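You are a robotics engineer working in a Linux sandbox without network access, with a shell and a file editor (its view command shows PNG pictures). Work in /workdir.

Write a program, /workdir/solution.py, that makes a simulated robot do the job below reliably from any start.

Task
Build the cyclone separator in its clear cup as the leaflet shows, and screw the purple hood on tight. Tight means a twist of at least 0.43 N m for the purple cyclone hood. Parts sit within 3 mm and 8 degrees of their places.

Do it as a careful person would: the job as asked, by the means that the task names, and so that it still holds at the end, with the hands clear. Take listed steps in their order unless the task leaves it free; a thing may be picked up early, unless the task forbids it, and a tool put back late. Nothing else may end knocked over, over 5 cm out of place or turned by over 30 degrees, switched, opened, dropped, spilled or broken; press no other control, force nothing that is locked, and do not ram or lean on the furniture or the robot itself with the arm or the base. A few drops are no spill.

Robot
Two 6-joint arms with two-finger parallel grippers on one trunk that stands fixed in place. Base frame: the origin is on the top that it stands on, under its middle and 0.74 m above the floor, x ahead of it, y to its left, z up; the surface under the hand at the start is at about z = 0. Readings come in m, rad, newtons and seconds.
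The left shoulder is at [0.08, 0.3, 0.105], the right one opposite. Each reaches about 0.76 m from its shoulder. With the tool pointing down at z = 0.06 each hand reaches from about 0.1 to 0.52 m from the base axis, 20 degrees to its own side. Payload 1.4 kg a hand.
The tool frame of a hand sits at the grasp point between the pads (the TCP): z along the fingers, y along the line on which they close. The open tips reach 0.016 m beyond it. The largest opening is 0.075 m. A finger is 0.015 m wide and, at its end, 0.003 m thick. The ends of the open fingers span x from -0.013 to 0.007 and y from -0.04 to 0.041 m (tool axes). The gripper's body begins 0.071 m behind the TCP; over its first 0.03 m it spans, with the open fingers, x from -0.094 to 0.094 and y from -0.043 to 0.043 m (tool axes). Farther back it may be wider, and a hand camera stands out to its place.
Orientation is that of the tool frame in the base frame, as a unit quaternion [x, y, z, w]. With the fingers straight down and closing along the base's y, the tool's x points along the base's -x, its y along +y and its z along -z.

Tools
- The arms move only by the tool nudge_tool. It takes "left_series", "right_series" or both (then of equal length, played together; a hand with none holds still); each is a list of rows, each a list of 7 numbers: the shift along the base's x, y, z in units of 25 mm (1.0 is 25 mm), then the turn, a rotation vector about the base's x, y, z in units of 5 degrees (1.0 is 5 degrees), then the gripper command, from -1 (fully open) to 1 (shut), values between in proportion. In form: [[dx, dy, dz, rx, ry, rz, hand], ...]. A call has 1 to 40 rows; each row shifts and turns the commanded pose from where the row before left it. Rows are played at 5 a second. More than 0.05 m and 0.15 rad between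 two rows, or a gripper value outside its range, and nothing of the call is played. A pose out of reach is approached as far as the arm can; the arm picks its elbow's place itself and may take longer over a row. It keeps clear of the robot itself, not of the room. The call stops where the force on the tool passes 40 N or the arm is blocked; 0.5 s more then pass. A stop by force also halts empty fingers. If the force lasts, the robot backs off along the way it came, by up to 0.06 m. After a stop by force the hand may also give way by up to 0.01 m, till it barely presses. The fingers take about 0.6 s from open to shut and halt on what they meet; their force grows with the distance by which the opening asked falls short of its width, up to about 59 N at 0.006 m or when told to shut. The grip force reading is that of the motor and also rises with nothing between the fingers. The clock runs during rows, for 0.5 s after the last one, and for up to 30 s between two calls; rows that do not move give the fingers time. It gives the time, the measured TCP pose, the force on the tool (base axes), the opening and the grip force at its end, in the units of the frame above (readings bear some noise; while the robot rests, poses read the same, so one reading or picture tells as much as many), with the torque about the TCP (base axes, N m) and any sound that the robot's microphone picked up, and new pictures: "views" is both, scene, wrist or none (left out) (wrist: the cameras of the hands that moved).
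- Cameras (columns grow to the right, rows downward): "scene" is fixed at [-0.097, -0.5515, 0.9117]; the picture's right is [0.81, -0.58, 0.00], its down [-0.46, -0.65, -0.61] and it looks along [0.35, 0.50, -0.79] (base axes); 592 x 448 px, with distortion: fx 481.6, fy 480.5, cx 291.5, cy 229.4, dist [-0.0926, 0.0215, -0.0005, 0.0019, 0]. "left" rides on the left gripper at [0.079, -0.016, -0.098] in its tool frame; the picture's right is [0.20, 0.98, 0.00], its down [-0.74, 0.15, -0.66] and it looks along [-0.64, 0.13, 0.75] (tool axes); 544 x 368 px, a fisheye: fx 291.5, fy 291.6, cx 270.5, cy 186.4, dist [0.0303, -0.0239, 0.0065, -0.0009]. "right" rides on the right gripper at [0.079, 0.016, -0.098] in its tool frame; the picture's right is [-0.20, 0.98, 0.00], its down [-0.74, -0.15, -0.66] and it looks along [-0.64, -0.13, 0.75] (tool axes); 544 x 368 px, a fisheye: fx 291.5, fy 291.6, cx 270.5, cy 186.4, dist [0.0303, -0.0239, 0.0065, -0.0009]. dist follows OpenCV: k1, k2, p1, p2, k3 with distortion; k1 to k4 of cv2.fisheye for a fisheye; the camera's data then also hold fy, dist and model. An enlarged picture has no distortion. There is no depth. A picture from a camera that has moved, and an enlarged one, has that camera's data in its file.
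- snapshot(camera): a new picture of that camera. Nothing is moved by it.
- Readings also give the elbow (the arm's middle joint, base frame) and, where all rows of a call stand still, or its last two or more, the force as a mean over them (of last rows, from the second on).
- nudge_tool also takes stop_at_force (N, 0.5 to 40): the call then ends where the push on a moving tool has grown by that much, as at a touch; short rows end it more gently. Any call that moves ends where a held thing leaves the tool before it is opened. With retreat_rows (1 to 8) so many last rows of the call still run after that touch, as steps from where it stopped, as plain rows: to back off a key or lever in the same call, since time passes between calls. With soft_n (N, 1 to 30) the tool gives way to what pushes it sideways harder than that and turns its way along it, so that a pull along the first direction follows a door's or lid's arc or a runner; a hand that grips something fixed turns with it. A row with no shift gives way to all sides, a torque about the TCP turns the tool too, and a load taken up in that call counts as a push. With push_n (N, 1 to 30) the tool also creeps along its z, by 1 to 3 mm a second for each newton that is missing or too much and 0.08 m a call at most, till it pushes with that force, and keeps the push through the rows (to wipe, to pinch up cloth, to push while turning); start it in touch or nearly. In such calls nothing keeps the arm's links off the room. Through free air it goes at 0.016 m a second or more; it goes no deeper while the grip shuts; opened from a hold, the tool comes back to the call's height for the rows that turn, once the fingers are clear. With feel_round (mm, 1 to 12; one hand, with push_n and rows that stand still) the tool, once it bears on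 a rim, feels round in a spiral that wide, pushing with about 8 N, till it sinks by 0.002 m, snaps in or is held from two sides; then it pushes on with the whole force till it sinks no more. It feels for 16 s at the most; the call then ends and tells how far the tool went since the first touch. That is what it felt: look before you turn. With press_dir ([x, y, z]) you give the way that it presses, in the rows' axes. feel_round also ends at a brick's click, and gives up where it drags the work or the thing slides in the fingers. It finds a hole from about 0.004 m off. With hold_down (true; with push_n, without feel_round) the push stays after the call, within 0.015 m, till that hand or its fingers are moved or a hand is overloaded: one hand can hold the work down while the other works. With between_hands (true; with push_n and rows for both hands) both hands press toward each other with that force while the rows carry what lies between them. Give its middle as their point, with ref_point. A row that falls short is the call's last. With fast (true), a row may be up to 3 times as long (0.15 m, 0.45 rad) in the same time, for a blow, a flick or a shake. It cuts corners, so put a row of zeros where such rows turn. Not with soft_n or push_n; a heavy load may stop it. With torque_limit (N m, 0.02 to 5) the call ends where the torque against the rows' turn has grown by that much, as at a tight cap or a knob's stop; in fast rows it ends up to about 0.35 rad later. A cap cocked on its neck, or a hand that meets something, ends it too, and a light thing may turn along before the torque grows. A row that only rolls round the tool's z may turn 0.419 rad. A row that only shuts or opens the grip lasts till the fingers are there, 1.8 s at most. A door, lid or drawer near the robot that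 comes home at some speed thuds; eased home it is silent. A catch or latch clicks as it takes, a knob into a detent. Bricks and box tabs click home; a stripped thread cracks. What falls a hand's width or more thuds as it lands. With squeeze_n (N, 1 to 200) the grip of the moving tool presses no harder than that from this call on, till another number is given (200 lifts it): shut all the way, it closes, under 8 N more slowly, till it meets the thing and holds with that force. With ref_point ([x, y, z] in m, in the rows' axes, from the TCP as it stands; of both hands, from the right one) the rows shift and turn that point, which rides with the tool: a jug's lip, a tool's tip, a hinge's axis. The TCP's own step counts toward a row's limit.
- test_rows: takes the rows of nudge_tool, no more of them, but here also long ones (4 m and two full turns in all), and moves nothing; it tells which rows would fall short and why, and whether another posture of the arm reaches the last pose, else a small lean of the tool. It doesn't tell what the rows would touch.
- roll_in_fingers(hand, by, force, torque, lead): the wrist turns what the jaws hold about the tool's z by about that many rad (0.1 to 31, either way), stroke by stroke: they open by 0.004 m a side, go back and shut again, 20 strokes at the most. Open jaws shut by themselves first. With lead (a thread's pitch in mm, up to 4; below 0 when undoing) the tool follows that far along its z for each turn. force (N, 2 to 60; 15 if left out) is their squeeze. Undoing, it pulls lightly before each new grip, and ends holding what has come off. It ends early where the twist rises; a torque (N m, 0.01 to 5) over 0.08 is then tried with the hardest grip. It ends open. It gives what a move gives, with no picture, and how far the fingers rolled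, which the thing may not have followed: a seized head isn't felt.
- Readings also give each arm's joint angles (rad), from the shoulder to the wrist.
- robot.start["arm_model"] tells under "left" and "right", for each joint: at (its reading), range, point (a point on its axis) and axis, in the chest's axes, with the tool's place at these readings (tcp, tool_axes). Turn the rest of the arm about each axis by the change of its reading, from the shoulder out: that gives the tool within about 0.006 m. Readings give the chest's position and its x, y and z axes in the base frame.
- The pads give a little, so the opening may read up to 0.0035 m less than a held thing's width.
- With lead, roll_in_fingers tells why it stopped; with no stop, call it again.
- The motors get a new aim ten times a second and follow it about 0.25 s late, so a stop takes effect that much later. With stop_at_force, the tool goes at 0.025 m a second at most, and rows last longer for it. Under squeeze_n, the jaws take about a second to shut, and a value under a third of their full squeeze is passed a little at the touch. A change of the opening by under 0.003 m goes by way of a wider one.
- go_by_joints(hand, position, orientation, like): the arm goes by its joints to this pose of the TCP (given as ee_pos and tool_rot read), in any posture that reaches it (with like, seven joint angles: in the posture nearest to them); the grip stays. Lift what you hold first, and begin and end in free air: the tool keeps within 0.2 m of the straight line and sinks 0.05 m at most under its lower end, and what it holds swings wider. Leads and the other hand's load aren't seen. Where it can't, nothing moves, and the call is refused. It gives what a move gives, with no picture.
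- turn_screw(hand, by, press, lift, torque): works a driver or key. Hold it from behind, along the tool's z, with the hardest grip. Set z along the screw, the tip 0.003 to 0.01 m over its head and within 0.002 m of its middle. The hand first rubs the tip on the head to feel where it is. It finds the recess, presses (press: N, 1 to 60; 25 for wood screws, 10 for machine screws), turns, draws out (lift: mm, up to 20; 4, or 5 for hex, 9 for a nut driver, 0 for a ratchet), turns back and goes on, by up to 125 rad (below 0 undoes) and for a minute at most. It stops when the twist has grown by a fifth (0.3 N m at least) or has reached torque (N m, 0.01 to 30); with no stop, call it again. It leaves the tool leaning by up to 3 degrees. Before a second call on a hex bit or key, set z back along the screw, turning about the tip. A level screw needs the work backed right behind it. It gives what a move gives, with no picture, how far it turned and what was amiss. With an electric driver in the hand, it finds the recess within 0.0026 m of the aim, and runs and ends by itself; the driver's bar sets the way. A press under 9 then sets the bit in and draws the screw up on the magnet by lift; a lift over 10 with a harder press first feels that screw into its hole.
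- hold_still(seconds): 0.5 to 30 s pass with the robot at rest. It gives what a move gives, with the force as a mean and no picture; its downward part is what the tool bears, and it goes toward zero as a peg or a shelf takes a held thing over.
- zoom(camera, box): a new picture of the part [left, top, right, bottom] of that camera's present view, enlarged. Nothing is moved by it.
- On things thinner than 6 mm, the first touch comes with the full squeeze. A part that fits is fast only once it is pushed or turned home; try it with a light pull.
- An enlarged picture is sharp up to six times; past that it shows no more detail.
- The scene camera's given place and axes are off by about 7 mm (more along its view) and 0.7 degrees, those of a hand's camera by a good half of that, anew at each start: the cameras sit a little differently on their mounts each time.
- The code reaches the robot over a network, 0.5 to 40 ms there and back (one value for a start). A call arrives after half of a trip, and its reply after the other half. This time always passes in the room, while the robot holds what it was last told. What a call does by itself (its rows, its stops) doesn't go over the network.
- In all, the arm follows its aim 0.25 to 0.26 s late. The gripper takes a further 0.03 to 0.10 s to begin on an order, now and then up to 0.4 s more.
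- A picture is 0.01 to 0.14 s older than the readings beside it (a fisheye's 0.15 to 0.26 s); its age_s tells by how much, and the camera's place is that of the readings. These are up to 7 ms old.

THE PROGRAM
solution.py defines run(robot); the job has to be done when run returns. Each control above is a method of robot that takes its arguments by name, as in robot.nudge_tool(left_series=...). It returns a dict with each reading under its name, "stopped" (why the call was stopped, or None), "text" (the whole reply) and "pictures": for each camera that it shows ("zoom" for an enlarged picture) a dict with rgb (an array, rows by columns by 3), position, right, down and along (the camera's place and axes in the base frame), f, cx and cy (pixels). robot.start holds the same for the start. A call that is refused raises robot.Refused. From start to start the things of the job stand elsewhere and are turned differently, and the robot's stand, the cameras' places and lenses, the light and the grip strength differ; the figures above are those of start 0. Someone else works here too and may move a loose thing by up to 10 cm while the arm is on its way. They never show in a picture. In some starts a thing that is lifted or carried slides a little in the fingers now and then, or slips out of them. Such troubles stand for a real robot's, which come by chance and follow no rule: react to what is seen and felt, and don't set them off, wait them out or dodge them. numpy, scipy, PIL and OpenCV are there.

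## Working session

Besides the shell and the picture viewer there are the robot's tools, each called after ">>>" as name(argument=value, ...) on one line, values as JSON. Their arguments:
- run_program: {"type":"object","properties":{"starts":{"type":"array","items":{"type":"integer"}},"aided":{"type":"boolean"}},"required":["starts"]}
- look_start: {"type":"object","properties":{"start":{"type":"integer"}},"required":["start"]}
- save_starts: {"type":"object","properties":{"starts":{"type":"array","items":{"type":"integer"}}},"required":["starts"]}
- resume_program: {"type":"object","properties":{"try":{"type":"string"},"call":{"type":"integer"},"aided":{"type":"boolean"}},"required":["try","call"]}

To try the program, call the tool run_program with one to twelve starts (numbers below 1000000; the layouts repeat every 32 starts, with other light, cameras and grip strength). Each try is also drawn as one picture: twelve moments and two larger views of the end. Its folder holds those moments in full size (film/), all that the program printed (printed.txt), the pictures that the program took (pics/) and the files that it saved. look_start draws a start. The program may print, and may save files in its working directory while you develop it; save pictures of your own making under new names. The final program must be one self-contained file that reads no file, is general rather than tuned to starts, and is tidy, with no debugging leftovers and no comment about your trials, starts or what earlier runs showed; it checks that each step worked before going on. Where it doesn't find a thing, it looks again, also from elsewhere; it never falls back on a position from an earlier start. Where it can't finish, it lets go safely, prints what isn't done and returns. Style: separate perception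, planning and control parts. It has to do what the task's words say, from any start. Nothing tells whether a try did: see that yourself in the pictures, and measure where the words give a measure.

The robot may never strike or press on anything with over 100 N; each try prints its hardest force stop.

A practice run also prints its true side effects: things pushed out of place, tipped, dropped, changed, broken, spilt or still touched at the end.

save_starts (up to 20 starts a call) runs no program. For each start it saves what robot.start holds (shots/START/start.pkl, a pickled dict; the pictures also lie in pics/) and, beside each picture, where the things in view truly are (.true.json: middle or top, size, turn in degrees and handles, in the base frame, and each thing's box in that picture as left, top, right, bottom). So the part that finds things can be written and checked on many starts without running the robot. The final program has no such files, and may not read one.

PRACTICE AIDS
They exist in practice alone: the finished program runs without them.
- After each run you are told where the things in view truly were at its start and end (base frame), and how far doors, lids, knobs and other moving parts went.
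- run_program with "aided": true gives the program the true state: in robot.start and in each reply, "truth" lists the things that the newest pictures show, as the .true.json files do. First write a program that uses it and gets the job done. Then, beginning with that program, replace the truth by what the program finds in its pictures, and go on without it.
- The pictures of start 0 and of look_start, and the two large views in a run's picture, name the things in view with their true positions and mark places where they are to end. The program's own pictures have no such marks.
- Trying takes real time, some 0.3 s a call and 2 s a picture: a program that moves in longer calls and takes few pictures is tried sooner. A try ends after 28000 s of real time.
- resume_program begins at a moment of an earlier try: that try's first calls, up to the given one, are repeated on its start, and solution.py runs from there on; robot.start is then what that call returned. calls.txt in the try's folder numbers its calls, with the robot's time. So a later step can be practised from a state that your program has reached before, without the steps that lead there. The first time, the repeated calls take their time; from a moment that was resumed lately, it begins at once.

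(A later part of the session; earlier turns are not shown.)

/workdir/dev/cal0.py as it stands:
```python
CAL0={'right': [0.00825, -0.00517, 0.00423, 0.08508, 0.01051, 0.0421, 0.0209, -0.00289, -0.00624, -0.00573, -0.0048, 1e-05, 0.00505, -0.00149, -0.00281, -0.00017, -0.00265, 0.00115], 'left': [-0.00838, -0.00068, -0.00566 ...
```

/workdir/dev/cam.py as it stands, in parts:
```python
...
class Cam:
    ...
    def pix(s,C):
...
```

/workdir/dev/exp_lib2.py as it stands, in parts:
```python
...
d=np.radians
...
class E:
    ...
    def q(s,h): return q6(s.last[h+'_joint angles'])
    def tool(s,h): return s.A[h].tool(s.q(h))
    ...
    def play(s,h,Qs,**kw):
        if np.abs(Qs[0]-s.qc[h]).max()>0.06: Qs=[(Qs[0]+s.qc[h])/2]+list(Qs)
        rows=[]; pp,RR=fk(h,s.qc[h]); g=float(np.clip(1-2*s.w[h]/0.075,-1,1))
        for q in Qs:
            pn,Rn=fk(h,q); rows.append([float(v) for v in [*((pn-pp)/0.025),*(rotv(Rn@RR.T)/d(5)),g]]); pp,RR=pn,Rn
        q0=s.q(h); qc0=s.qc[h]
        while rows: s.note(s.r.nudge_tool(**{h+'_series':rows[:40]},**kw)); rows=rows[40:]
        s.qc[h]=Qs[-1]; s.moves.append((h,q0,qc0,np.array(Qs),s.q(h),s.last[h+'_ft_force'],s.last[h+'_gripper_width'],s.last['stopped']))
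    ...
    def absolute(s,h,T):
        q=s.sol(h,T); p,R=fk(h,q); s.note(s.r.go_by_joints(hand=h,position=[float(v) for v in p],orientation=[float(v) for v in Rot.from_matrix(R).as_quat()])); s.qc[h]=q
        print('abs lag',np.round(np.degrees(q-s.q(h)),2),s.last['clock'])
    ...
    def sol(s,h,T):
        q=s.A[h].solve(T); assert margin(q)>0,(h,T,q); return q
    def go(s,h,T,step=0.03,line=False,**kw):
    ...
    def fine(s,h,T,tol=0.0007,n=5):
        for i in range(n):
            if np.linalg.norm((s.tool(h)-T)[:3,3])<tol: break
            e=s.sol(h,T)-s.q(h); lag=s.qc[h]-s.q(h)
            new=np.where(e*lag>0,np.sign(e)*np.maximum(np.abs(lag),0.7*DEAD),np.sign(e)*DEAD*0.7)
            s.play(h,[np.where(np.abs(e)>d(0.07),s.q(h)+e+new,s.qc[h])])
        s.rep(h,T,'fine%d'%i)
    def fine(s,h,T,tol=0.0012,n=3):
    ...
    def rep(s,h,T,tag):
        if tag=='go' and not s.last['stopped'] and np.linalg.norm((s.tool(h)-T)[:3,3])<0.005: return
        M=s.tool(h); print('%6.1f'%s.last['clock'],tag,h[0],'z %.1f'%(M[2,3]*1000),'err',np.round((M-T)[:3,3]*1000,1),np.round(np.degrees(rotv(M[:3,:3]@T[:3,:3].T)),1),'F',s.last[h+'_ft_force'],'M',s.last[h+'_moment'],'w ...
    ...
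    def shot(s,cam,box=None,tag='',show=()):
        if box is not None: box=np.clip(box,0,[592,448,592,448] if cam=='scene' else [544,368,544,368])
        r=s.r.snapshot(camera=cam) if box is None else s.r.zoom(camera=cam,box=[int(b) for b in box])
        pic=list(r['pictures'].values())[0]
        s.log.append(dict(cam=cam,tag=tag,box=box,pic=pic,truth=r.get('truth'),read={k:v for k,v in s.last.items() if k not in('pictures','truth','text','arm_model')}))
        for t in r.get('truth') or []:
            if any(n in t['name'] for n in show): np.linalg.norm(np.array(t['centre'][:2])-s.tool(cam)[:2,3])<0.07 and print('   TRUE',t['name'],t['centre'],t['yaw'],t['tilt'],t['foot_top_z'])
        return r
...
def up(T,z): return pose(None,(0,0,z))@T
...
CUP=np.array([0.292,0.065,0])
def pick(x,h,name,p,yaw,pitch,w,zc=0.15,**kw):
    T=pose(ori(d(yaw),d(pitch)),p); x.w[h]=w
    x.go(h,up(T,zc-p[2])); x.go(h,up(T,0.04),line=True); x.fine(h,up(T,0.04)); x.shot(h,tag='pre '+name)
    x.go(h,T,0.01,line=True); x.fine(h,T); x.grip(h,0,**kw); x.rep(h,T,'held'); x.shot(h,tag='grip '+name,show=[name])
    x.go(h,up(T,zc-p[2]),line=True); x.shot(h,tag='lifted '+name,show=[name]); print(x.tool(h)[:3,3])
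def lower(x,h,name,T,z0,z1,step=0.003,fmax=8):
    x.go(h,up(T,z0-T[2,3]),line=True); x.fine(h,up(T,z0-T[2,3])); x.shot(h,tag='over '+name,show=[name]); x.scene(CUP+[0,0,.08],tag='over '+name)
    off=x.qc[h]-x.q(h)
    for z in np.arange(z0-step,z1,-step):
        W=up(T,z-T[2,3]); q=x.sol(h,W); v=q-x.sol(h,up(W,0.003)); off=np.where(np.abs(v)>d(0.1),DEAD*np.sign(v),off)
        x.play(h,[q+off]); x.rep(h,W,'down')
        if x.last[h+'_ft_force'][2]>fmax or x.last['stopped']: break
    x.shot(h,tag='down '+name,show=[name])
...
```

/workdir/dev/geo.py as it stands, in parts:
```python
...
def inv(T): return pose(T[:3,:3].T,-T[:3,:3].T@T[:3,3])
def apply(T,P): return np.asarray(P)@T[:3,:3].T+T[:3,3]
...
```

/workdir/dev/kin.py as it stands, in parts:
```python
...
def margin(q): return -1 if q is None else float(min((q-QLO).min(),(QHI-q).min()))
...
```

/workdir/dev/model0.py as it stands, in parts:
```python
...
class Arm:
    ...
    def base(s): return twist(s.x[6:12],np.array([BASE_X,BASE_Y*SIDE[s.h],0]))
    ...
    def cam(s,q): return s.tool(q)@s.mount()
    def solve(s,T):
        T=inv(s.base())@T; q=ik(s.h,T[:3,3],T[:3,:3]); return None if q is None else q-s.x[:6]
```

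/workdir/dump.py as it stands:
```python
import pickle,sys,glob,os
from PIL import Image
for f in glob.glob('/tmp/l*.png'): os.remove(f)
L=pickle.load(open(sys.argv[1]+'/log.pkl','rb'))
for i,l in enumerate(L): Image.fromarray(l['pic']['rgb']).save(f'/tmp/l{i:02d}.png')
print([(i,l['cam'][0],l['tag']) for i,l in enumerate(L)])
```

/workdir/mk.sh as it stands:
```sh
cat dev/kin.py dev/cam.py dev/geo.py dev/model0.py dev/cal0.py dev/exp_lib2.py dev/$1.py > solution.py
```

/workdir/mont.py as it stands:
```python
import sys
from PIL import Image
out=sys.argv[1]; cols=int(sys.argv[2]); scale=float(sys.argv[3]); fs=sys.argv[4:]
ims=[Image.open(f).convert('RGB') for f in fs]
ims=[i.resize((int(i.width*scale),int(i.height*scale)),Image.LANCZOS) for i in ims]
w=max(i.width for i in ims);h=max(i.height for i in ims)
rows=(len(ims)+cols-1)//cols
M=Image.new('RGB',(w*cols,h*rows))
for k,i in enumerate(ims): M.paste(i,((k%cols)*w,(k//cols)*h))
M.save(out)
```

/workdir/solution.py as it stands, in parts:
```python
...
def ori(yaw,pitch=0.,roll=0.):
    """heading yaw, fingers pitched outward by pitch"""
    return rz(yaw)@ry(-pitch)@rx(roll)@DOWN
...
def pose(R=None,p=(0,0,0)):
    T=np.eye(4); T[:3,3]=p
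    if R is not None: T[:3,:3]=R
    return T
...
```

```bash
cd /workdir && grep -v '^ *$' runs/016_start0/printed.txt | grep -v 'TRUE yellow'| cut -c1-180 ; python3 dump.py runs/016_start0;tail -1 runs/016_start0/calls.txt; python3 mont.py /tmp/m.png 4 0.8 /tmp/l0[3-9].png /tmp/l1*.png
```

```text
abs lag [-0.23 -0.19  0.36 -0.28 -0.11 -0.11] 325.6
 330.2 go r z 115.9 err [ 0.9 -4.5 -3.1] [-0.9 -0.   0. ] F [-0.6, -2.8, -0.5] M [0.06, -0.01, 0.03] w 0.0 45.5 
 330.2 push r z 115.9 err [ 0.9 -4.5 -3.1] [-0.9 -0.   0. ] F [-0.6, -2.8, -0.5] M [0.06, -0.01, 0.03] w 0.0 45.5 
   TRUE mesh shroud [0.295, 0.062, 0.086] 35.0 4 [0.056, 0.117]
 331.6 go r z 116.3 err [ 3.8 -7.7 -2.7] [-1.7 -0.4 -0.2] F [0.7, -3.5, -1.2] M [0.06, -0.02, 0.01] w 0.0 45.4 
 331.6 push r z 116.3 err [ 3.8 -7.7 -2.7] [-1.7 -0.4 -0.2] F [0.7, -3.5, -1.2] M [0.06, -0.02, 0.01] w 0.0 45.4 
   TRUE mesh shroud [0.294, 0.063, 0.086] 34.0 4 [0.056, 0.117]
 333.1 go r z 117.2 err [  6.7 -12.2  -1.8] [-2.6 -0.5 -1. ] F [0.9, -4.2, -1.2] M [0.03, 0.01, 0.06] w 0.0 45.2 
 333.1 push r z 117.2 err [  6.7 -12.2  -1.8] [-2.6 -0.5 -1. ] F [0.9, -4.2, -1.2] M [0.03, 0.01, 0.06] w 0.0 45.2 
   TRUE mesh shroud [0.294, 0.063, 0.087] 34.0 5 [0.056, 0.117]
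   TRUE white cone deck [0.293, 0.065, 0.104] 89.0 4 [0.089, 0.12]
   TRUE mesh shroud [0.294, 0.063, 0.086] 34.0 4 [0.056, 0.116]
 344.4 fine[2.6, 1.4, 1.6] r z 76.8 err [0.1 1.1 0.8] [ 0.2 -0.4 -0.2] F [0.6, 1.3, 1.2] M [-0.06, 0.0, 0.0] w 0.05 0.1 
 346.2 fine[0.3] r z 35.3 err [ 0.2  0.3 -0.7] [-0.1 -0.  -0.1] F [0.1, 0.5, 0.3] M [-0.02, 0.01, -0.03] w 0.05 0.0 
   grip 0 0.0204 58.9
 347.5 held r z 32.8 err [-0.6 -0.3 -3.2] [-0.2  0.  -0.1] F [-1.2, 0.0, 1.4] M [0.03, 0.05, -0.01] w 0.0204 58.9 
   TRUE blue vortex disc [0.427, -0.1, 0.018] -90.0 0 [0.0, 0.036]
   TRUE blue vortex disc [0.428, -0.1, 0.151] -90.0 0 [0.133, 0.169]
[ 0.42650047 -0.10106719  0.16585167]
 353.9 go r z 164.0 err [-0.1 -0.4 -6. ] [-0.8  0.3  0. ] F [1.2, 0.2, -0.5] M [-0.03, -0.04, -0.02] w 0.0204 59.7 
 353.9 fine[0.4] r z 164.0 err [-0.1 -0.4 -6. ] [-0.8  0.3  0. ] F [1.2, 0.2, -0.5] M [-0.03, -0.04, -0.02] w 0.0204 59.7 
   TRUE blue vortex disc [0.294, 0.066, 0.148] -31.0 1 [0.13, 0.167]
 354.6 down r z 162.7 err [-0.5 -0.7 -3.3] [-0.3  0.1  0.1] F [1.5, 1.5, 0.1] M [-0.01, 0.03, -0.03] w 0.0204 59.0 
 355.4 down r z 158.1 err [-0.5 -0.7 -3.9] [-0.4  0.2  0.1] F [1.3, 1.8, 1.4] M [-0.03, 0.01, -0.04] w 0.0204 58.8 
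 356.1 down r z 155.0 err [-1.  0. -3.] [-0.3  0.1  0.2] F [1.4, 1.7, 1.7] M [-0.03, -0.02, -0.02] w 0.0204 59.7 
 356.8 down r z 151.9 err [-0.7 -0.5 -2.1] [-0.2  0.1  0.1] F [1.1, 1.7, 0.6] M [-0.07, -0.02, -0.04] w 0.0204 58.8 
 357.6 down r z 152.0 err [-0.5 -0.8  2. ] [ 0.3 -0.2  0.1] F [1.1, 1.4, 2.4] M [-0.1, -0.02, -0.03] w 0.0204 58.8 
 358.3 down r z 151.5 err [-0.8 -0.7  5.5] [ 0.7 -0.4  0.1] F [0.0, 1.1, 2.3] M [-0.11, -0.03, -0.05] w 0.0204 58.6 
 359.1 down r z 150.8 err [-0.9 -0.9  8.8] [ 0.9 -0.5  0.1] F [0.2, 1.1, 5.2] M [-0.18, -0.08, -0.05] w 0.0204 58.9 
 359.8 down r z 150.9 err [-1.3 -1.5 12.9] [ 1.4 -0.8  0.1] F [-0.8, 1.6, 5.6] M [-0.34, 0.03, -0.03] w 0.0204 59.2 
 360.5 down r z 151.2 err [-2.3 -0.4 17.2] [ 2.  -1.2  0.2] F [0.6, 1.4, 7.4] M [-0.39, 0.02, -0.03] w 0.0204 59.0 
   TRUE blue vortex disc [0.293, 0.066, 0.137] -31.0 2 [0.117, 0.157]
   grip 0.04 0.0403 0.1
   TRUE blue vortex disc [0.292, 0.067, 0.133] -31.0 4 [0.111, 0.156]
 372.9 fine[1.4, 0.8] r z 66.9 err [-0.8  0.2 -3.1] [-0.1  0.3 -0. ] F [0.4, 0.3, 0.6] M [-0.01, 0.0, 0.03] w 0.0749 0.1 
 378.7 fine[2.9, 1.5, 2.3] r z 28.5 err [-1.1  0.  -1.5] [0.  0.4 0. ] F [-0.2, 1.0, -1.5] M [0.0, 0.04, -0.07] w 0.0749 0.0 
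   grip 0 0.0529 59.0
 380.0 held r z 28.2 err [-1.1  0.8 -1.8] [0.1 0.6 0.2] F [-0.5, 0.6, -0.6] M [-0.01, -0.01, -0.01] w 0.0529 59.0 
   TRUE small pleated cartridge [0.302, -0.335, 0.015] 140.0 0 [0.0, 0.03]
   TRUE small pleated cartridge [0.303, -0.336, 0.183] 141.0 0 [0.168, 0.199]
[ 0.30066831 -0.33513619  0.19677965]
 387.1 go r z 181.7 err [ 0.1 -0.1 -8.3] [-0.7  0.5 -0. ] F [-0.5, -1.3, -0.3] M [0.0, 0.02, 0.03] w 0.0529 58.4 
 387.1 fine[0.1] r z 181.7 err [ 0.1 -0.1 -8.3] [-0.7  0.5 -0. ] F [-0.5, -1.3, -0.3] M [0.0, 0.02, 0.03] w 0.0529 58.4 
   TRUE small pleated cartridge [0.294, 0.067, 0.169] -154.0 1 [0.154, 0.184]
 388.0 down r z 179.5 err [ 0.6 -0.2 -6.5] [-0.6  0.2 -0.1] F [-1.3, 1.4, -1.0] M [-0.02, -0.02, 0.06] w 0.0529 59.1 
 388.7 down r z 179.8 err [ 0.5 -1.5 -2.2] [-0.2  0.1 -0.2] F [1.3, 3.3, 1.4] M [-0.02, 0.02, 0.0] w 0.0529 59.2 
 389.4 down r z 176.3 err [ 0.7 -1.2 -1.7] [-0.3  0.2 -0.2] F [0.4, 1.8, 2.1] M [-0.02, 0.02, 0.02] w 0.0529 59.2 
 390.3 down r z 170.9 err [ 0.1 -1.2 -3.1] [-0.2  0.3 -0.1] F [0.2, -0.5, -0.2] M [0.02, 0.03, 0.02] w 0.0529 58.8 
 391.0 down r z 166.6 err [ 0.4 -0.9 -3.4] [-0.4  0.4 -0.1] F [1.0, 2.4, 0.3] M [-0.06, -0.01, 0.01] w 0.0529 58.7 
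 391.8 down r z 161.9 err [ 0.3 -1.1 -4.1] [-0.5  0.5 -0.1] F [0.9, 1.5, 1.0] M [-0.01, 0.02, 0.03] w 0.0529 59.1 
 392.5 down r z 160.2 err [-0.5 -0.7 -1.8] [-0.2  0.3 -0. ] F [0.6, 1.6, 1.5] M [-0.01, 0.06, 0.0] w 0.0529 58.6 
 393.2 down r z 159.3 err [-0.5 -0.8  1.3] [ 0.1  0.1 -0. ] F [1.9, 2.4, 2.9] M [-0.12, -0.01, 0.04] w 0.0529 59.0 
 394.0 down r z 159.0 err [-0.  -1.5  5. ] [ 0.6 -0.1 -0.2] F [0.7, 2.0, 3.4] M [-0.15, 0.02, 0.01] w 0.0529 58.9 
 394.7 down r z 158.1 err [-0.8 -1.3  8.1] [ 0.9 -0.3 -0. ] F [0.1, 1.5, 6.2] M [-0.18, -0.02, 0.0] w 0.0529 58.8 
 395.4 down r z 158.0 err [-0.7 -1.1 12. ] [ 1.2 -0.5 -0. ] F [0.7, 0.6, 5.3] M [-0.2, -0.06, 0.0] w 0.0529 59.2 
 396.2 down r z 157.8 err [-0.9 -1.3 15.8] [ 1.7 -0.8 -0. ] F [-0.5, 0.8, 5.9] M [-0.27, -0.04, -0.03] w 0.0529 58.9 
   TRUE small pleated cartridge [0.293, 0.067, 0.145] -154.0 2 [0.129, 0.162]
[(0, 'r', 'look shroud'), (1, 'r', 'look shroud'), (2, 'r', 'look shroud'), (3, 'r', 'look deck'), (4, 'r', 'look shroud'), (5, 'r', 'pre disc'), (6, 'r', 'grip disc'), (7, 'r', 'lifted disc'), (8, 'r', 'over disc'), (9, 'r', 'down disc'), (10, 'r', 'after disc'), (11, 'r', 'pre cartridge'), (12, 'r', 'grip cartridge'), (13, 'r', 'lifted cartridge'), (14, 'r', 'over cartridge'), (15, 'r', 'down cartridge')]
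413 396.2 s snapshot
```

View /tmp/m.png

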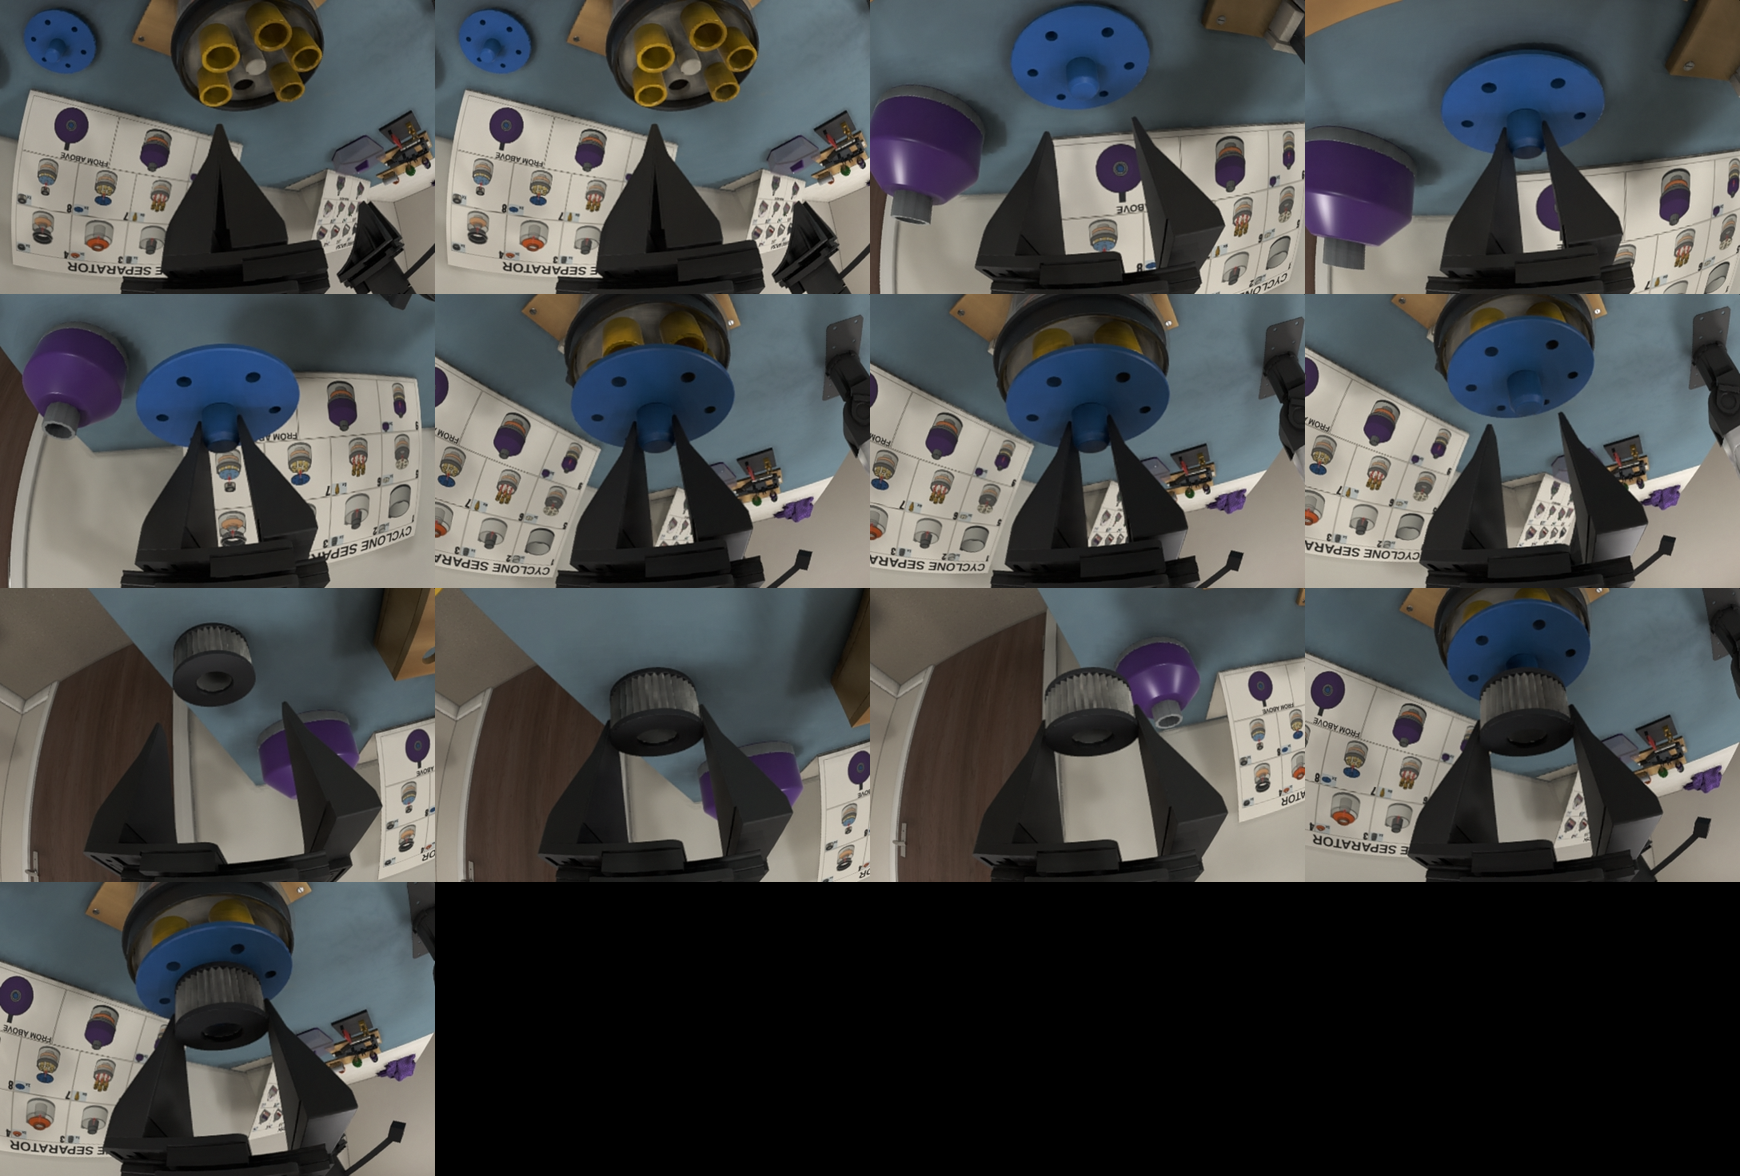

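```bash
cd /workdir
cat > dev/e11.py <<'E'
def tru(x,h,*names):
    r=x.shot(h,tag='look'); 
    for t in r['truth']:
        if any(n in t['name'] for n in names): print('     T',t['name'][-8:],t['centre'],t['yaw'],t['tilt'],t['foot_top_z'],end=';')
    print()
def script(x,robot):
    h='right'; x.scene=lambda *a,**k:None
    x.w[h]=0.07; x.qc[h]=x.sol(h,up(x.tool(h),-0.014)); x.play(h,[x.q(h)]*3); x.go(h,up(x.tool(h),0.025),line=True)
    x.absolute(h,up(x.tool(h),-0.002))
    x.go(h,pose(ori(d(25),d(35)),(0.36,-0.15,0.22)))
    pick(x,h,'hood',(0.489,-0.269,0.100),4,35,0.06,zc=0.16,squeeze_n=200)
    x.go(h,pose(ori(d(25),d(35)),(0.36,-0.15,0.272)))
    T=pose(ori(d(58),d(35)),CUP+[0,0,0.272]); x.go(h,T); x.fine(h,T); x.shot(h,tag='high',show=['hood'])
    T=pose(ori(d(100),d(35)),CUP+[0,0,0.23]); x.go(h,pose(ori(d(58),d(35)),CUP+[0,0,0.235]),line=True);  x.go(h,T,line=True)
    lower(x,h,'hood',T,0.225,0.16,step=0.005,fmax=14)
    tru(x,h,'hood','shroud')
    z=x.tool(h)[2,3]
    for y in range(90,0,-15):
        T=pose(ori(d(y),d(35)),CUP+[0,0,z-0.008]); x.go(h,T,line=True); x.rep(h,T,'turn %d'%y); tru(x,h,'hood','shroud')
E
sh mk.sh e11; sed -i "s/if tag=='go' and not s.last\['stopped'\] and np.linalg.norm((s.tool(h)-T)\[:3,3\])<0.005/if tag=='go' and not s.last['stopped']/" solution.py dev/exp_lib2.py
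```

```text
(no output)
```

>>> resume_program(try="runs/016_start0", call=413, aided=true)

```text
start 0: the program ran to its end; ended at 450 s after 53 calls; force stops 0; side effects: none; picture: runs/017_start0/film.png
truly, at the start (base frame, m): grey dust tube middle [0.443, 0.103, 0.034], turned 120.0 degrees; orange dust skirt middle [0.258, 0.349, 0.014], turned 76.0 degrees; mesh shroud middle [0.442, 0.268, 0.025], turned 62.0 degrees; white cone deck middle [0.455, 0.441, 0.01], turned 142.0 degrees; yellow cyclone cone middle [0.076, -0.092, 0.027], turned 170.0 degrees; yellow cyclone cone middle [0.217, 0.243, 0.027], turned 12.0 degrees; yellow cyclone cone middle [0.13, 0.036, 0.027], turned -100.0 degrees; yellow cyclone cone middle [0.346, -0.145, 0.027], turned 173.0 degrees; yellow cyclone cone middle [0.172, -0.335, 0.027], turned -73.0 degrees; yellow cyclone cone middle [0.445, 0.02, 0.027], turned 63.0 degrees; blue vortex disc middle [0.427, -0.1, 0.018], turned -90.0 degrees; small pleated cartridge middle [0.301, -0.335, 0.015], turned 140.0 degrees; purple cyclone hood middle [0.489, -0.269, 0.053], turned -121.0 degrees; cone stand middle [0.282, -0.13, 0.02], turned -90.0 degrees; clear cyclone cup middle [0.308, 0.065, 0.049], turned -90.0 degrees; cyclone leaflet middle [0.636, 0.065, 0.133], turned -90.0 degrees
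truly, at the end (base frame, m): grey dust tube middle [0.292, 0.064, 0.048], turned 115.0 degrees; orange dust skirt middle [0.292, 0.064, 0.059], turned 21.0 degrees; mesh shroud middle [0.294, 0.062, 0.088], turned 34.0 degrees; white cone deck middle [0.291, 0.064, 0.106], turned 89.0 degrees; yellow cyclone cone middle [0.172, -0.335, 0.027], turned -73.0 degrees; blue vortex disc middle [0.288, 0.067, 0.135], turned -31.0 degrees; purple cyclone hood middle [0.289, 0.064, 0.141], turned -38.0 degrees; clear cyclone cup middle [0.307, 0.065, 0.049], turned -90.0 degrees; cone stand middle [0.282, -0.13, 0.02], turned -90.0 degrees; bearing block middle [0.247, 0.588, 0.022], turned -90.0 degrees; red comb middle [0.302, 0.62, 0.024], turned -90.0 degrees; clear turbo brush cover middle [0.426, 0.62, 0.029], turned -90.0 degrees; cyclone leaflet middle [0.636, 0.065, 0.133], turned -90.0 degrees; comb board middle [0.272, 0.62, 0.011], turned -90.0 degrees; bearing block middle [0.247, 0.652, 0.022], turned -90.0 degrees
```

```bash
cd /workdir && grep -v '^ *$' runs/017_start0/printed.txt | grep -v 'TRUE yellow'| cut -c1-200 ; python3 dump.py runs/017_start0;tail -1 runs/017_start0/calls.txt; python3 mont.py /tmp/m.png 4 0.8 /tmp/l0[0-9].png /tmp/l1[01].png
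```

```text
abs lag [ 0.   -0.18  0.57 -0.27  0.12  0.  ] 399.4
 409.3 fine[2.1, 1.4, 2.4] r z 139.9 err [-0.1 -0.9 -0.1] [0.1 0.1 0. ] F [4.0, 1.8, 0.5] M [-0.03, 0.02, -0.01] w 0.0599 0.1 
 412.2 fine[3.3, 1.1] r z 98.9 err [ 1.1  0.1 -1.1] [-0.  -0.3  0.2] F [-2.0, 0.4, 1.0] M [0.02, 0.0, -0.01] w 0.0599 0.0 
   grip 0 0.0402 58.9
 413.6 held r z 98.1 err [ 1.2 -0.8 -1.9] [-0.2 -0.2 -0.1] F [-1.4, 0.6, 1.5] M [-0.12, 0.02, -0.01] w 0.0402 58.9 
   TRUE purple cyclone hood [0.489, -0.269, 0.053] -121.0 0 [0.0, 0.106]
   TRUE purple cyclone hood [0.484, -0.269, 0.108] -121.0 2 [0.052, 0.163]
[ 0.48587436 -0.26887695  0.15372661]
 421.4 fine[2.1, 1.1] r z 266.4 err [-1.  -0.5 -5.6] [-1.2  0.8  0.1] F [1.6, 3.3, 0.7] M [-0.04, -0.02, -0.02] w 0.0402 59.2 
   TRUE purple cyclone hood [0.289, 0.063, 0.22] -67.0 2 [0.164, 0.276]
 430.9 fine[1.3, 2.3, 1.6] r z 225.9 err [1.  0.5 0.9] [ 0.2 -0.4  0.1] F [-1.0, -0.5, -1.0] M [0.02, -0.03, -0.01] w 0.0402 58.9 
   TRUE purple cyclone hood [0.293, 0.065, 0.18] -25.0 0 [0.127, 0.234]
 431.8 down r z 214.6 err [-0.8 -0.7 -5.4] [-0.7  0.6  0.2] F [-1.0, -0.6, -2.4] M [0.04, -0.05, -0.07] w 0.0402 59.0 
 432.5 down r z 207.9 err [-0.2 -1.4 -7.1] [-1.2  0.9  0.1] F [1.3, 2.5, -0.6] M [-0.02, -0.02, -0.04] w 0.0402 58.2 
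 433.2 down r z 203.7 err [-0.2 -1.4 -6.3] [-1.1  0.9  0.1] F [2.6, 3.5, 1.0] M [-0.03, 0.01, -0.01] w 0.0402 59.0 
 434.0 down r z 198.8 err [-0.2 -1.5 -6.2] [-1.1  0.9  0.1] F [1.6, 2.3, 0.2] M [-0.04, -0.05, -0.02] w 0.0402 58.5 
 434.7 down r z 197.1 err [-0.  -1.3 -2.9] [-0.6  0.5  0.1] F [1.8, 1.8, 1.1] M [0.0, -0.02, -0.03] w 0.0402 58.4 
 435.4 down r z 190.7 err [ 1.1 -0.2 -4.3] [-0.5  0.3  0.1] F [1.6, 1.9, -0.7] M [0.0, -0.01, -0.03] w 0.0402 58.9 
 436.2 down r z 188.3 err [ 0.6 -0.7 -1.7] [-0.2  0.1  0.3] F [1.2, 2.1, 0.8] M [0.04, 0.01, -0.04] w 0.0402 59.0 
 436.9 down r z 187.2 err [ 0.2 -1.3  2.2] [ 0.2 -0.1  0.2] F [2.0, 1.2, 2.0] M [-0.01, 0.02, -0.02] w 0.0402 59.8 
 437.7 down r z 186.0 err [ 0.5 -1.2  6. ] [ 0.6 -0.2  0.2] F [-0.1, 0.4, 2.6] M [-0.07, 0.1, 0.06] w 0.0402 59.1 
 438.4 down r z 185.9 err [ 0.1 -1.4 10.9] [ 1.  -0.4  0.2] F [1.4, 0.4, 3.5] M [-0.1, 0.14, 0.02] w 0.0402 59.0 
 439.1 down r z 185.0 err [-0.8 -1.8 15. ] [ 1.5 -0.4  0.3] F [1.3, -0.9, 7.2] M [-0.2, 0.23, 0.06] w 0.0402 59.1 
 439.9 down r z 185.2 err [-1.5 -2.7 20.2] [ 2.2 -0.6  0.3] F [1.2, -0.7, 6.3] M [-0.18, 0.28, 0.08] w 0.0402 59.5 
   TRUE purple cyclone hood [0.292, 0.062, 0.141] -25.0 2 [0.085, 0.196]
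     T h shroud [0.294, 0.063, 0.086] 34.0 4 [0.056, 0.116];     T one hood [0.292, 0.062, 0.141] -25.0 2 [0.085, 0.196];
 441.5 turn 90 r z 184.9 err [-1.3 -0.9  7.7] [ 1.  -0.3  0.8] F [1.4, 0.0, 4.0] M [0.06, 0.2, 0.23] w 0.0402 59.2 
     T h shroud [0.294, 0.063, 0.086] 34.0 4 [0.056, 0.117];     T one hood [0.292, 0.064, 0.14] -35.0 1 [0.086, 0.195];
 443.1 turn 75 r z 185.6 err [-2.6  3.   8.4] [ 0.8 -1.8  5.5] F [3.5, 0.8, 3.7] M [-0.11, 0.06, 0.95] w 0.0401 58.7 
     T h shroud [0.294, 0.063, 0.088] 33.0 6 [0.055, 0.12];     T one hood [0.291, 0.065, 0.14] -39.0 1 [0.085, 0.195];
 444.8 turn 60 r z 184.2 err [-0.7  5.5  7. ] [ 0.7 -1.8  5.3] F [2.4, -1.2, 4.5] M [-0.12, 0.1, 0.96] w 0.0388 58.7 
     T h shroud [0.294, 0.063, 0.088] 33.0 6 [0.055, 0.12];     T one hood [0.291, 0.066, 0.14] -39.0 1 [0.085, 0.194];
 446.6 turn 45 r z 185.0 err [3.1 7.4 7.8] [ 1.4 -1.6  3. ] F [1.1, 0.1, 0.5] M [0.02, -0.01, 0.49] w 0.0384 58.8 
     T h shroud [0.294, 0.063, 0.087] 33.0 6 [0.055, 0.119];     T one hood [0.291, 0.065, 0.14] -39.0 2 [0.084, 0.196];
 448.2 turn 30 r z 185.4 err [6.3 8.5 8.1] [ 1.1 -2.2  4.3] F [2.6, -1.8, 0.2] M [0.0, 0.03, 0.91] w 0.0373 59.7 
     T h shroud [0.294, 0.063, 0.088] 33.0 6 [0.055, 0.12];     T one hood [0.29, 0.065, 0.14] -39.0 3 [0.083, 0.197];
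   >> ['stopped in row 6 (right hand): the held thing left the tool; the commanded pose is now the measured one']
 450.4 go r z 194.6 err [21.8 11.9 17.3] [ 4.4 -5.3 -1.5] F [0.4, 0.3, -0.5] M [0.01, -0.02, -0.01] w 0.0 43.9 stopped in row 6 (right hand): the held thing left the tool; the commanded pose is now th
 450.4 turn 15 r z 194.6 err [21.8 11.9 17.3] [ 4.4 -5.3 -1.5] F [0.4, 0.3, -0.5] M [0.01, -0.02, -0.01] w 0.0 43.9 stopped in row 6 (right hand): the held thing left the tool; the commanded pose is n
     T h shroud [0.294, 0.062, 0.088] 34.0 7 [0.055, 0.122];     T one hood [0.289, 0.064, 0.141] -38.0 4 [0.082, 0.199];
[(0, 'r', 'pre hood'), (1, 'r', 'grip hood'), (2, 'r', 'lifted hood'), (3, 'r', 'high'), (4, 'r', 'over hood'), (5, 'r', 'down hood'), (6, 'r', 'look'), (7, 'r', 'look'), (8, 'r', 'look'), (9, 'r', 'look'), (10, 'r', 'look'), (11, 'r', 'look'), (12, 'r', 'look')]
466 450.4 s snapshot
```

View /tmp/m.png

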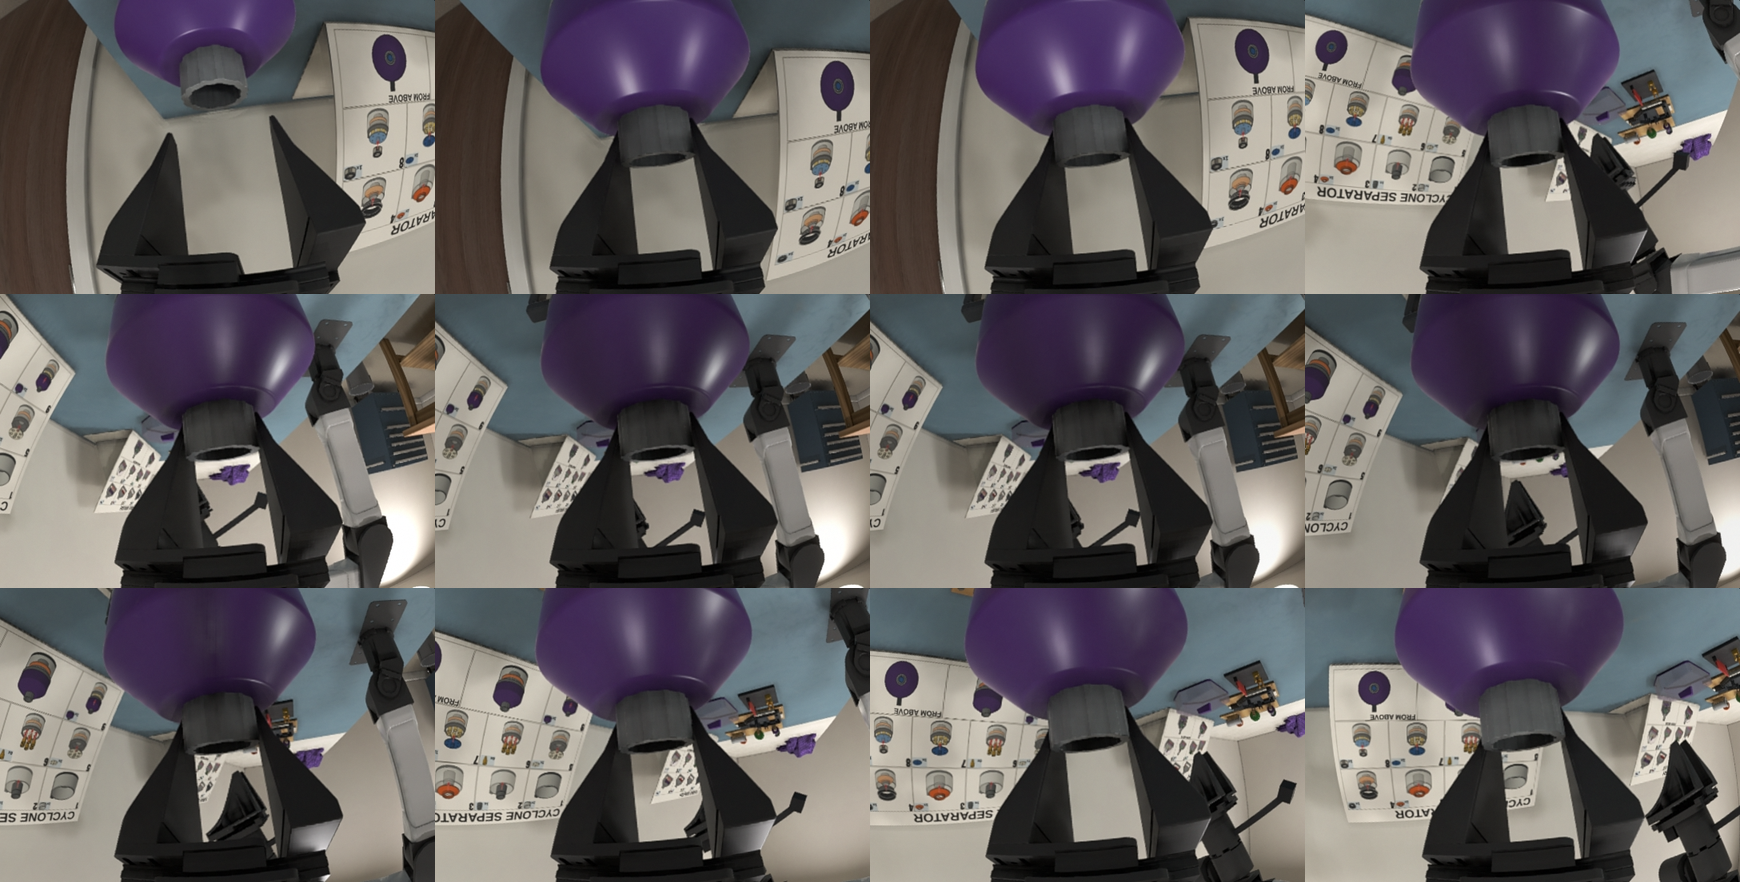

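```bash
cd /workdir
cat > dev/e12.py <<'E'
def tru(x,h,*names,box=None):
    r=x.shot(h,box,tag='look'); 
    for t in r['truth']:
        if any(n in t['name'] for n in names): print('     T',t['name'][-6:],t['centre'],t['yaw'],t['tilt'],t['foot_top_z'],end=';')
    print()
def side(x,P,w=90):
    c=Cam(dict(position=[0,0,0],right=[1,0,0],down=[0,1,0],along=[0,0,1],f=291.5,cx=270.5,cy=186.4,model='fisheye',dist=[0.0303,-0.0239,0.0065,-0.0009]))
    u,v=c.pix(apply(inv(x.A['left'].cam(x.q('left'))),P)); u=np.clip(u,w,544-w); v=np.clip(v,w,368-w); return [u-w,v-w,u+w,v+w]
def script(x,robot):
    h='left'; x.scene=lambda *a,**k:None
    x.go(h,up(x.tool(h),0.03),line=True); x.absolute(h,up(x.tool(h),0.005)); x.w[h]=0.075
    x.go(h,pose(ori(d(-40),d(35)),(0.24,0.25,0.2))); x.go(h,pose(ori(d(-50),d(55)),(0.235,0.19,0.16)))
    P=CUP+[0,0,0.09]; tru(x,h,'shroud'); tru(x,h,'shroud',box=side(x,P))
    h='right'; x.absolute(h,up(x.tool(h),-0.002)); x.w[h]=0
    u=np.array([0.6,-0.8,0]); R=ori(d(45),d(25))
    x.go(h,pose(R,CUP+u*0.057+[0,0,0.2])); x.go(h,pose(R,CUP+u*0.057+[0,0,0.14]),line=True); x.fine(h,pose(R,CUP+u*0.057+[0,0,0.14]))
    for z in (0.125,0.115,0.105,0.095):
        T=pose(R,CUP+u*0.056+[0,0,z]); x.go(h,T,0.004,line=True); x.rep(h,T,'push'); tru(x,'left','shroud',box=side(x,P))
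    x.go(h,pose(R,CUP+u*0.057+[0,0,0.18]),line=True); tru(x,'left','shroud',box=side(x,P))
    x.go(h,pose(ori(d(25),d(35)),(0.36,-0.15,0.22)))
    pick(x,h,'hood',(0.489,-0.269,0.098),4,28,0.06,zc=0.16,squeeze_n=200)
    x.go(h,pose(ori(d(25),d(28)),(0.36,-0.15,0.23)))
    T=pose(ori(d(58),d(28)),CUP+[0,0,0.225]); x.go(h,T); tru(x,'left','hood',box=side(x,P))
    T=pose(ori(d(100),d(28)),CUP+[0,0,0.215]); x.go(h,T,line=True)
    lower(x,h,'hood',T,0.215,0.175,step=0.005,fmax=14)
    tru(x,'left','hood','shroud',box=side(x,P))
    z=x.tool(h)[2,3]
    for y in range(94,0,-8):
        T=pose(ori(d(y),d(28)),CUP+[0,0,z-0.008]); x.go(h,T,line=True); x.rep(h,T,'turn %d'%y); tru(x,'left','hood','shroud',box=side(x,P))
        if x.last[h+'_moment'][2]>0.6: break
E
sh mk.sh e12; python3 - <<'E'
exec(open('/tmp/base.py').read()); d=np.radians
for T in (pose(ori(d(-40),d(35)),(0.24,0.25,0.2)),pose(ori(d(-50),d(55)),(0.235,0.19,0.16))):
    A=Arm('left',CAL0['left']); q=A.solve(T); print(margin(q),A.cam(q)[:3,3],A.cam(q)[:3,2])
A=Arm('right',CAL0['right'])
for y,z in ((58,.225),(100,.215),(10,.18)): print(margin(A.solve(pose(ori(d(y),d(28)),(0.292,.065,z)))))
E
```

```text
0.3032693583259427 [0.1342 0.3195 0.2379] [ 0.8195 -0.5124 -0.2565]
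0.6141792564265465 [0.1394 0.281  0.1526] [ 0.7374 -0.6699  0.0864]
0.29341945735430697
0.1553840676351128
0.25067794073128224
```

```bash
cd /workdir && sed -i 's/x.go(h,pose(ori(d(-40),d(35)),(0.24,0.25,0.2))); x.go(h,pose(ori(d(-50),d(55)),(0.235,0.19,0.16)))/x.go(h,pose(ori(d(-40),d(35)),(0.29,0.22,0.2))); x.go(h,pose(ori(d(-75),d(50)),(0.27,0.215,0.125)))/' dev/e12.py; sh mk.sh e12; python3 - <<'E'
exec(open('/tmp/base.py').read()); d=np.radians
for T in (pose(ori(d(-40),d(35)),(0.29,0.22,0.2)),pose(ori(d(-75),d(50)),(0.27,0.215,0.125))):
    A=Arm('left',CAL0['left']); q=A.solve(T); print(margin(q),A.cam(q)[:3,3],A.cam(q)[:3,2])
E
```

```text
0.4472088045975853 [0.1842 0.2895 0.2379] [ 0.8195 -0.5124 -0.2565]
0.48972423774279306 [0.2218 0.338  0.1291] [ 0.3861 -0.9224  0.    ]
```

>>> resume_program(try="runs/011_start0", call=149, aided=true)

```text
start 0: the program ran to its end; ended at 196 s after 71 calls; force stops 0; side effects: cy hood is still touched; picture: runs/018_start0/film.png
truly, at the start (base frame, m): grey dust tube middle [0.443, 0.103, 0.034], turned 120.0 degrees; orange dust skirt middle [0.258, 0.349, 0.014], turned 76.0 degrees; mesh shroud middle [0.442, 0.268, 0.025], turned 62.0 degrees; white cone deck middle [0.455, 0.441, 0.01], turned 142.0 degrees; yellow cyclone cone middle [0.076, -0.092, 0.027], turned 170.0 degrees; yellow cyclone cone middle [0.217, 0.243, 0.027], turned 12.0 degrees; yellow cyclone cone middle [0.13, 0.036, 0.027], turned -100.0 degrees; yellow cyclone cone middle [0.346, -0.145, 0.027], turned 173.0 degrees; yellow cyclone cone middle [0.172, -0.335, 0.027], turned -73.0 degrees; yellow cyclone cone middle [0.445, 0.02, 0.027], turned 63.0 degrees; blue vortex disc middle [0.427, -0.1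, 0.018], turned -90.0 degrees; small pleated cartridge middle [0.301, -0.335, 0.015], turned 140.0 degrees; purple cyclone hood middle [0.489, -0.269, 0.053], turned -121.0 degrees; cone stand middle [0.282, -0.13, 0.02], turned -90.0 degrees; clear cyclone cup middle [0.308, 0.065, 0.049], turned -90.0 degrees; cyclone leaflet middle [0.636, 0.065, 0.133], turned -90.0 degrees
truly, at the end (base frame, m): grey dust tube middle [0.292, 0.065, 0.048], turned 114.0 degrees; orange dust skirt middle [0.292, 0.065, 0.059], turned 19.0 degrees; mesh shroud middle [0.294, 0.063, 0.087], turned 33.0 degrees; white cone deck middle [0.455, 0.441, 0.01], turned 142.0 degrees; yellow cyclone cone middle [0.076, -0.092, 0.027], turned 170.0 degrees; yellow cyclone cone middle [0.217, 0.243, 0.027], turned 12.0 degrees; yellow cyclone cone middle [0.13, 0.036, 0.027], turned -100.0 degrees; yellow cyclone cone middle [0.346, -0.145, 0.027], turned 173.0 degrees; yellow cyclone cone middle [0.172, -0.335, 0.027], turned -73.0 degrees; yellow cyclone cone middle [0.445, 0.02, 0.027], turned 63.0 degrees; blue vortex disc middle [0.427, -0.1, 0.018], turned -90.0 degrees; small pleated cartridge middle [0.301, -0.335, 0.015], turned 140.0 degrees; purple cyclone hood middle [0.294, 0.066, 0.141], turned -114.0 degrees; clear cyclone cup middle [0.307, 0.065, 0.049], turned -91.0 degrees; cone stand middle [0.282, -0.13, 0.02], turned -90.0 degrees; cyclone leaflet middle [0.636, 0.065, 0.133], turned -90.0 degrees
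```

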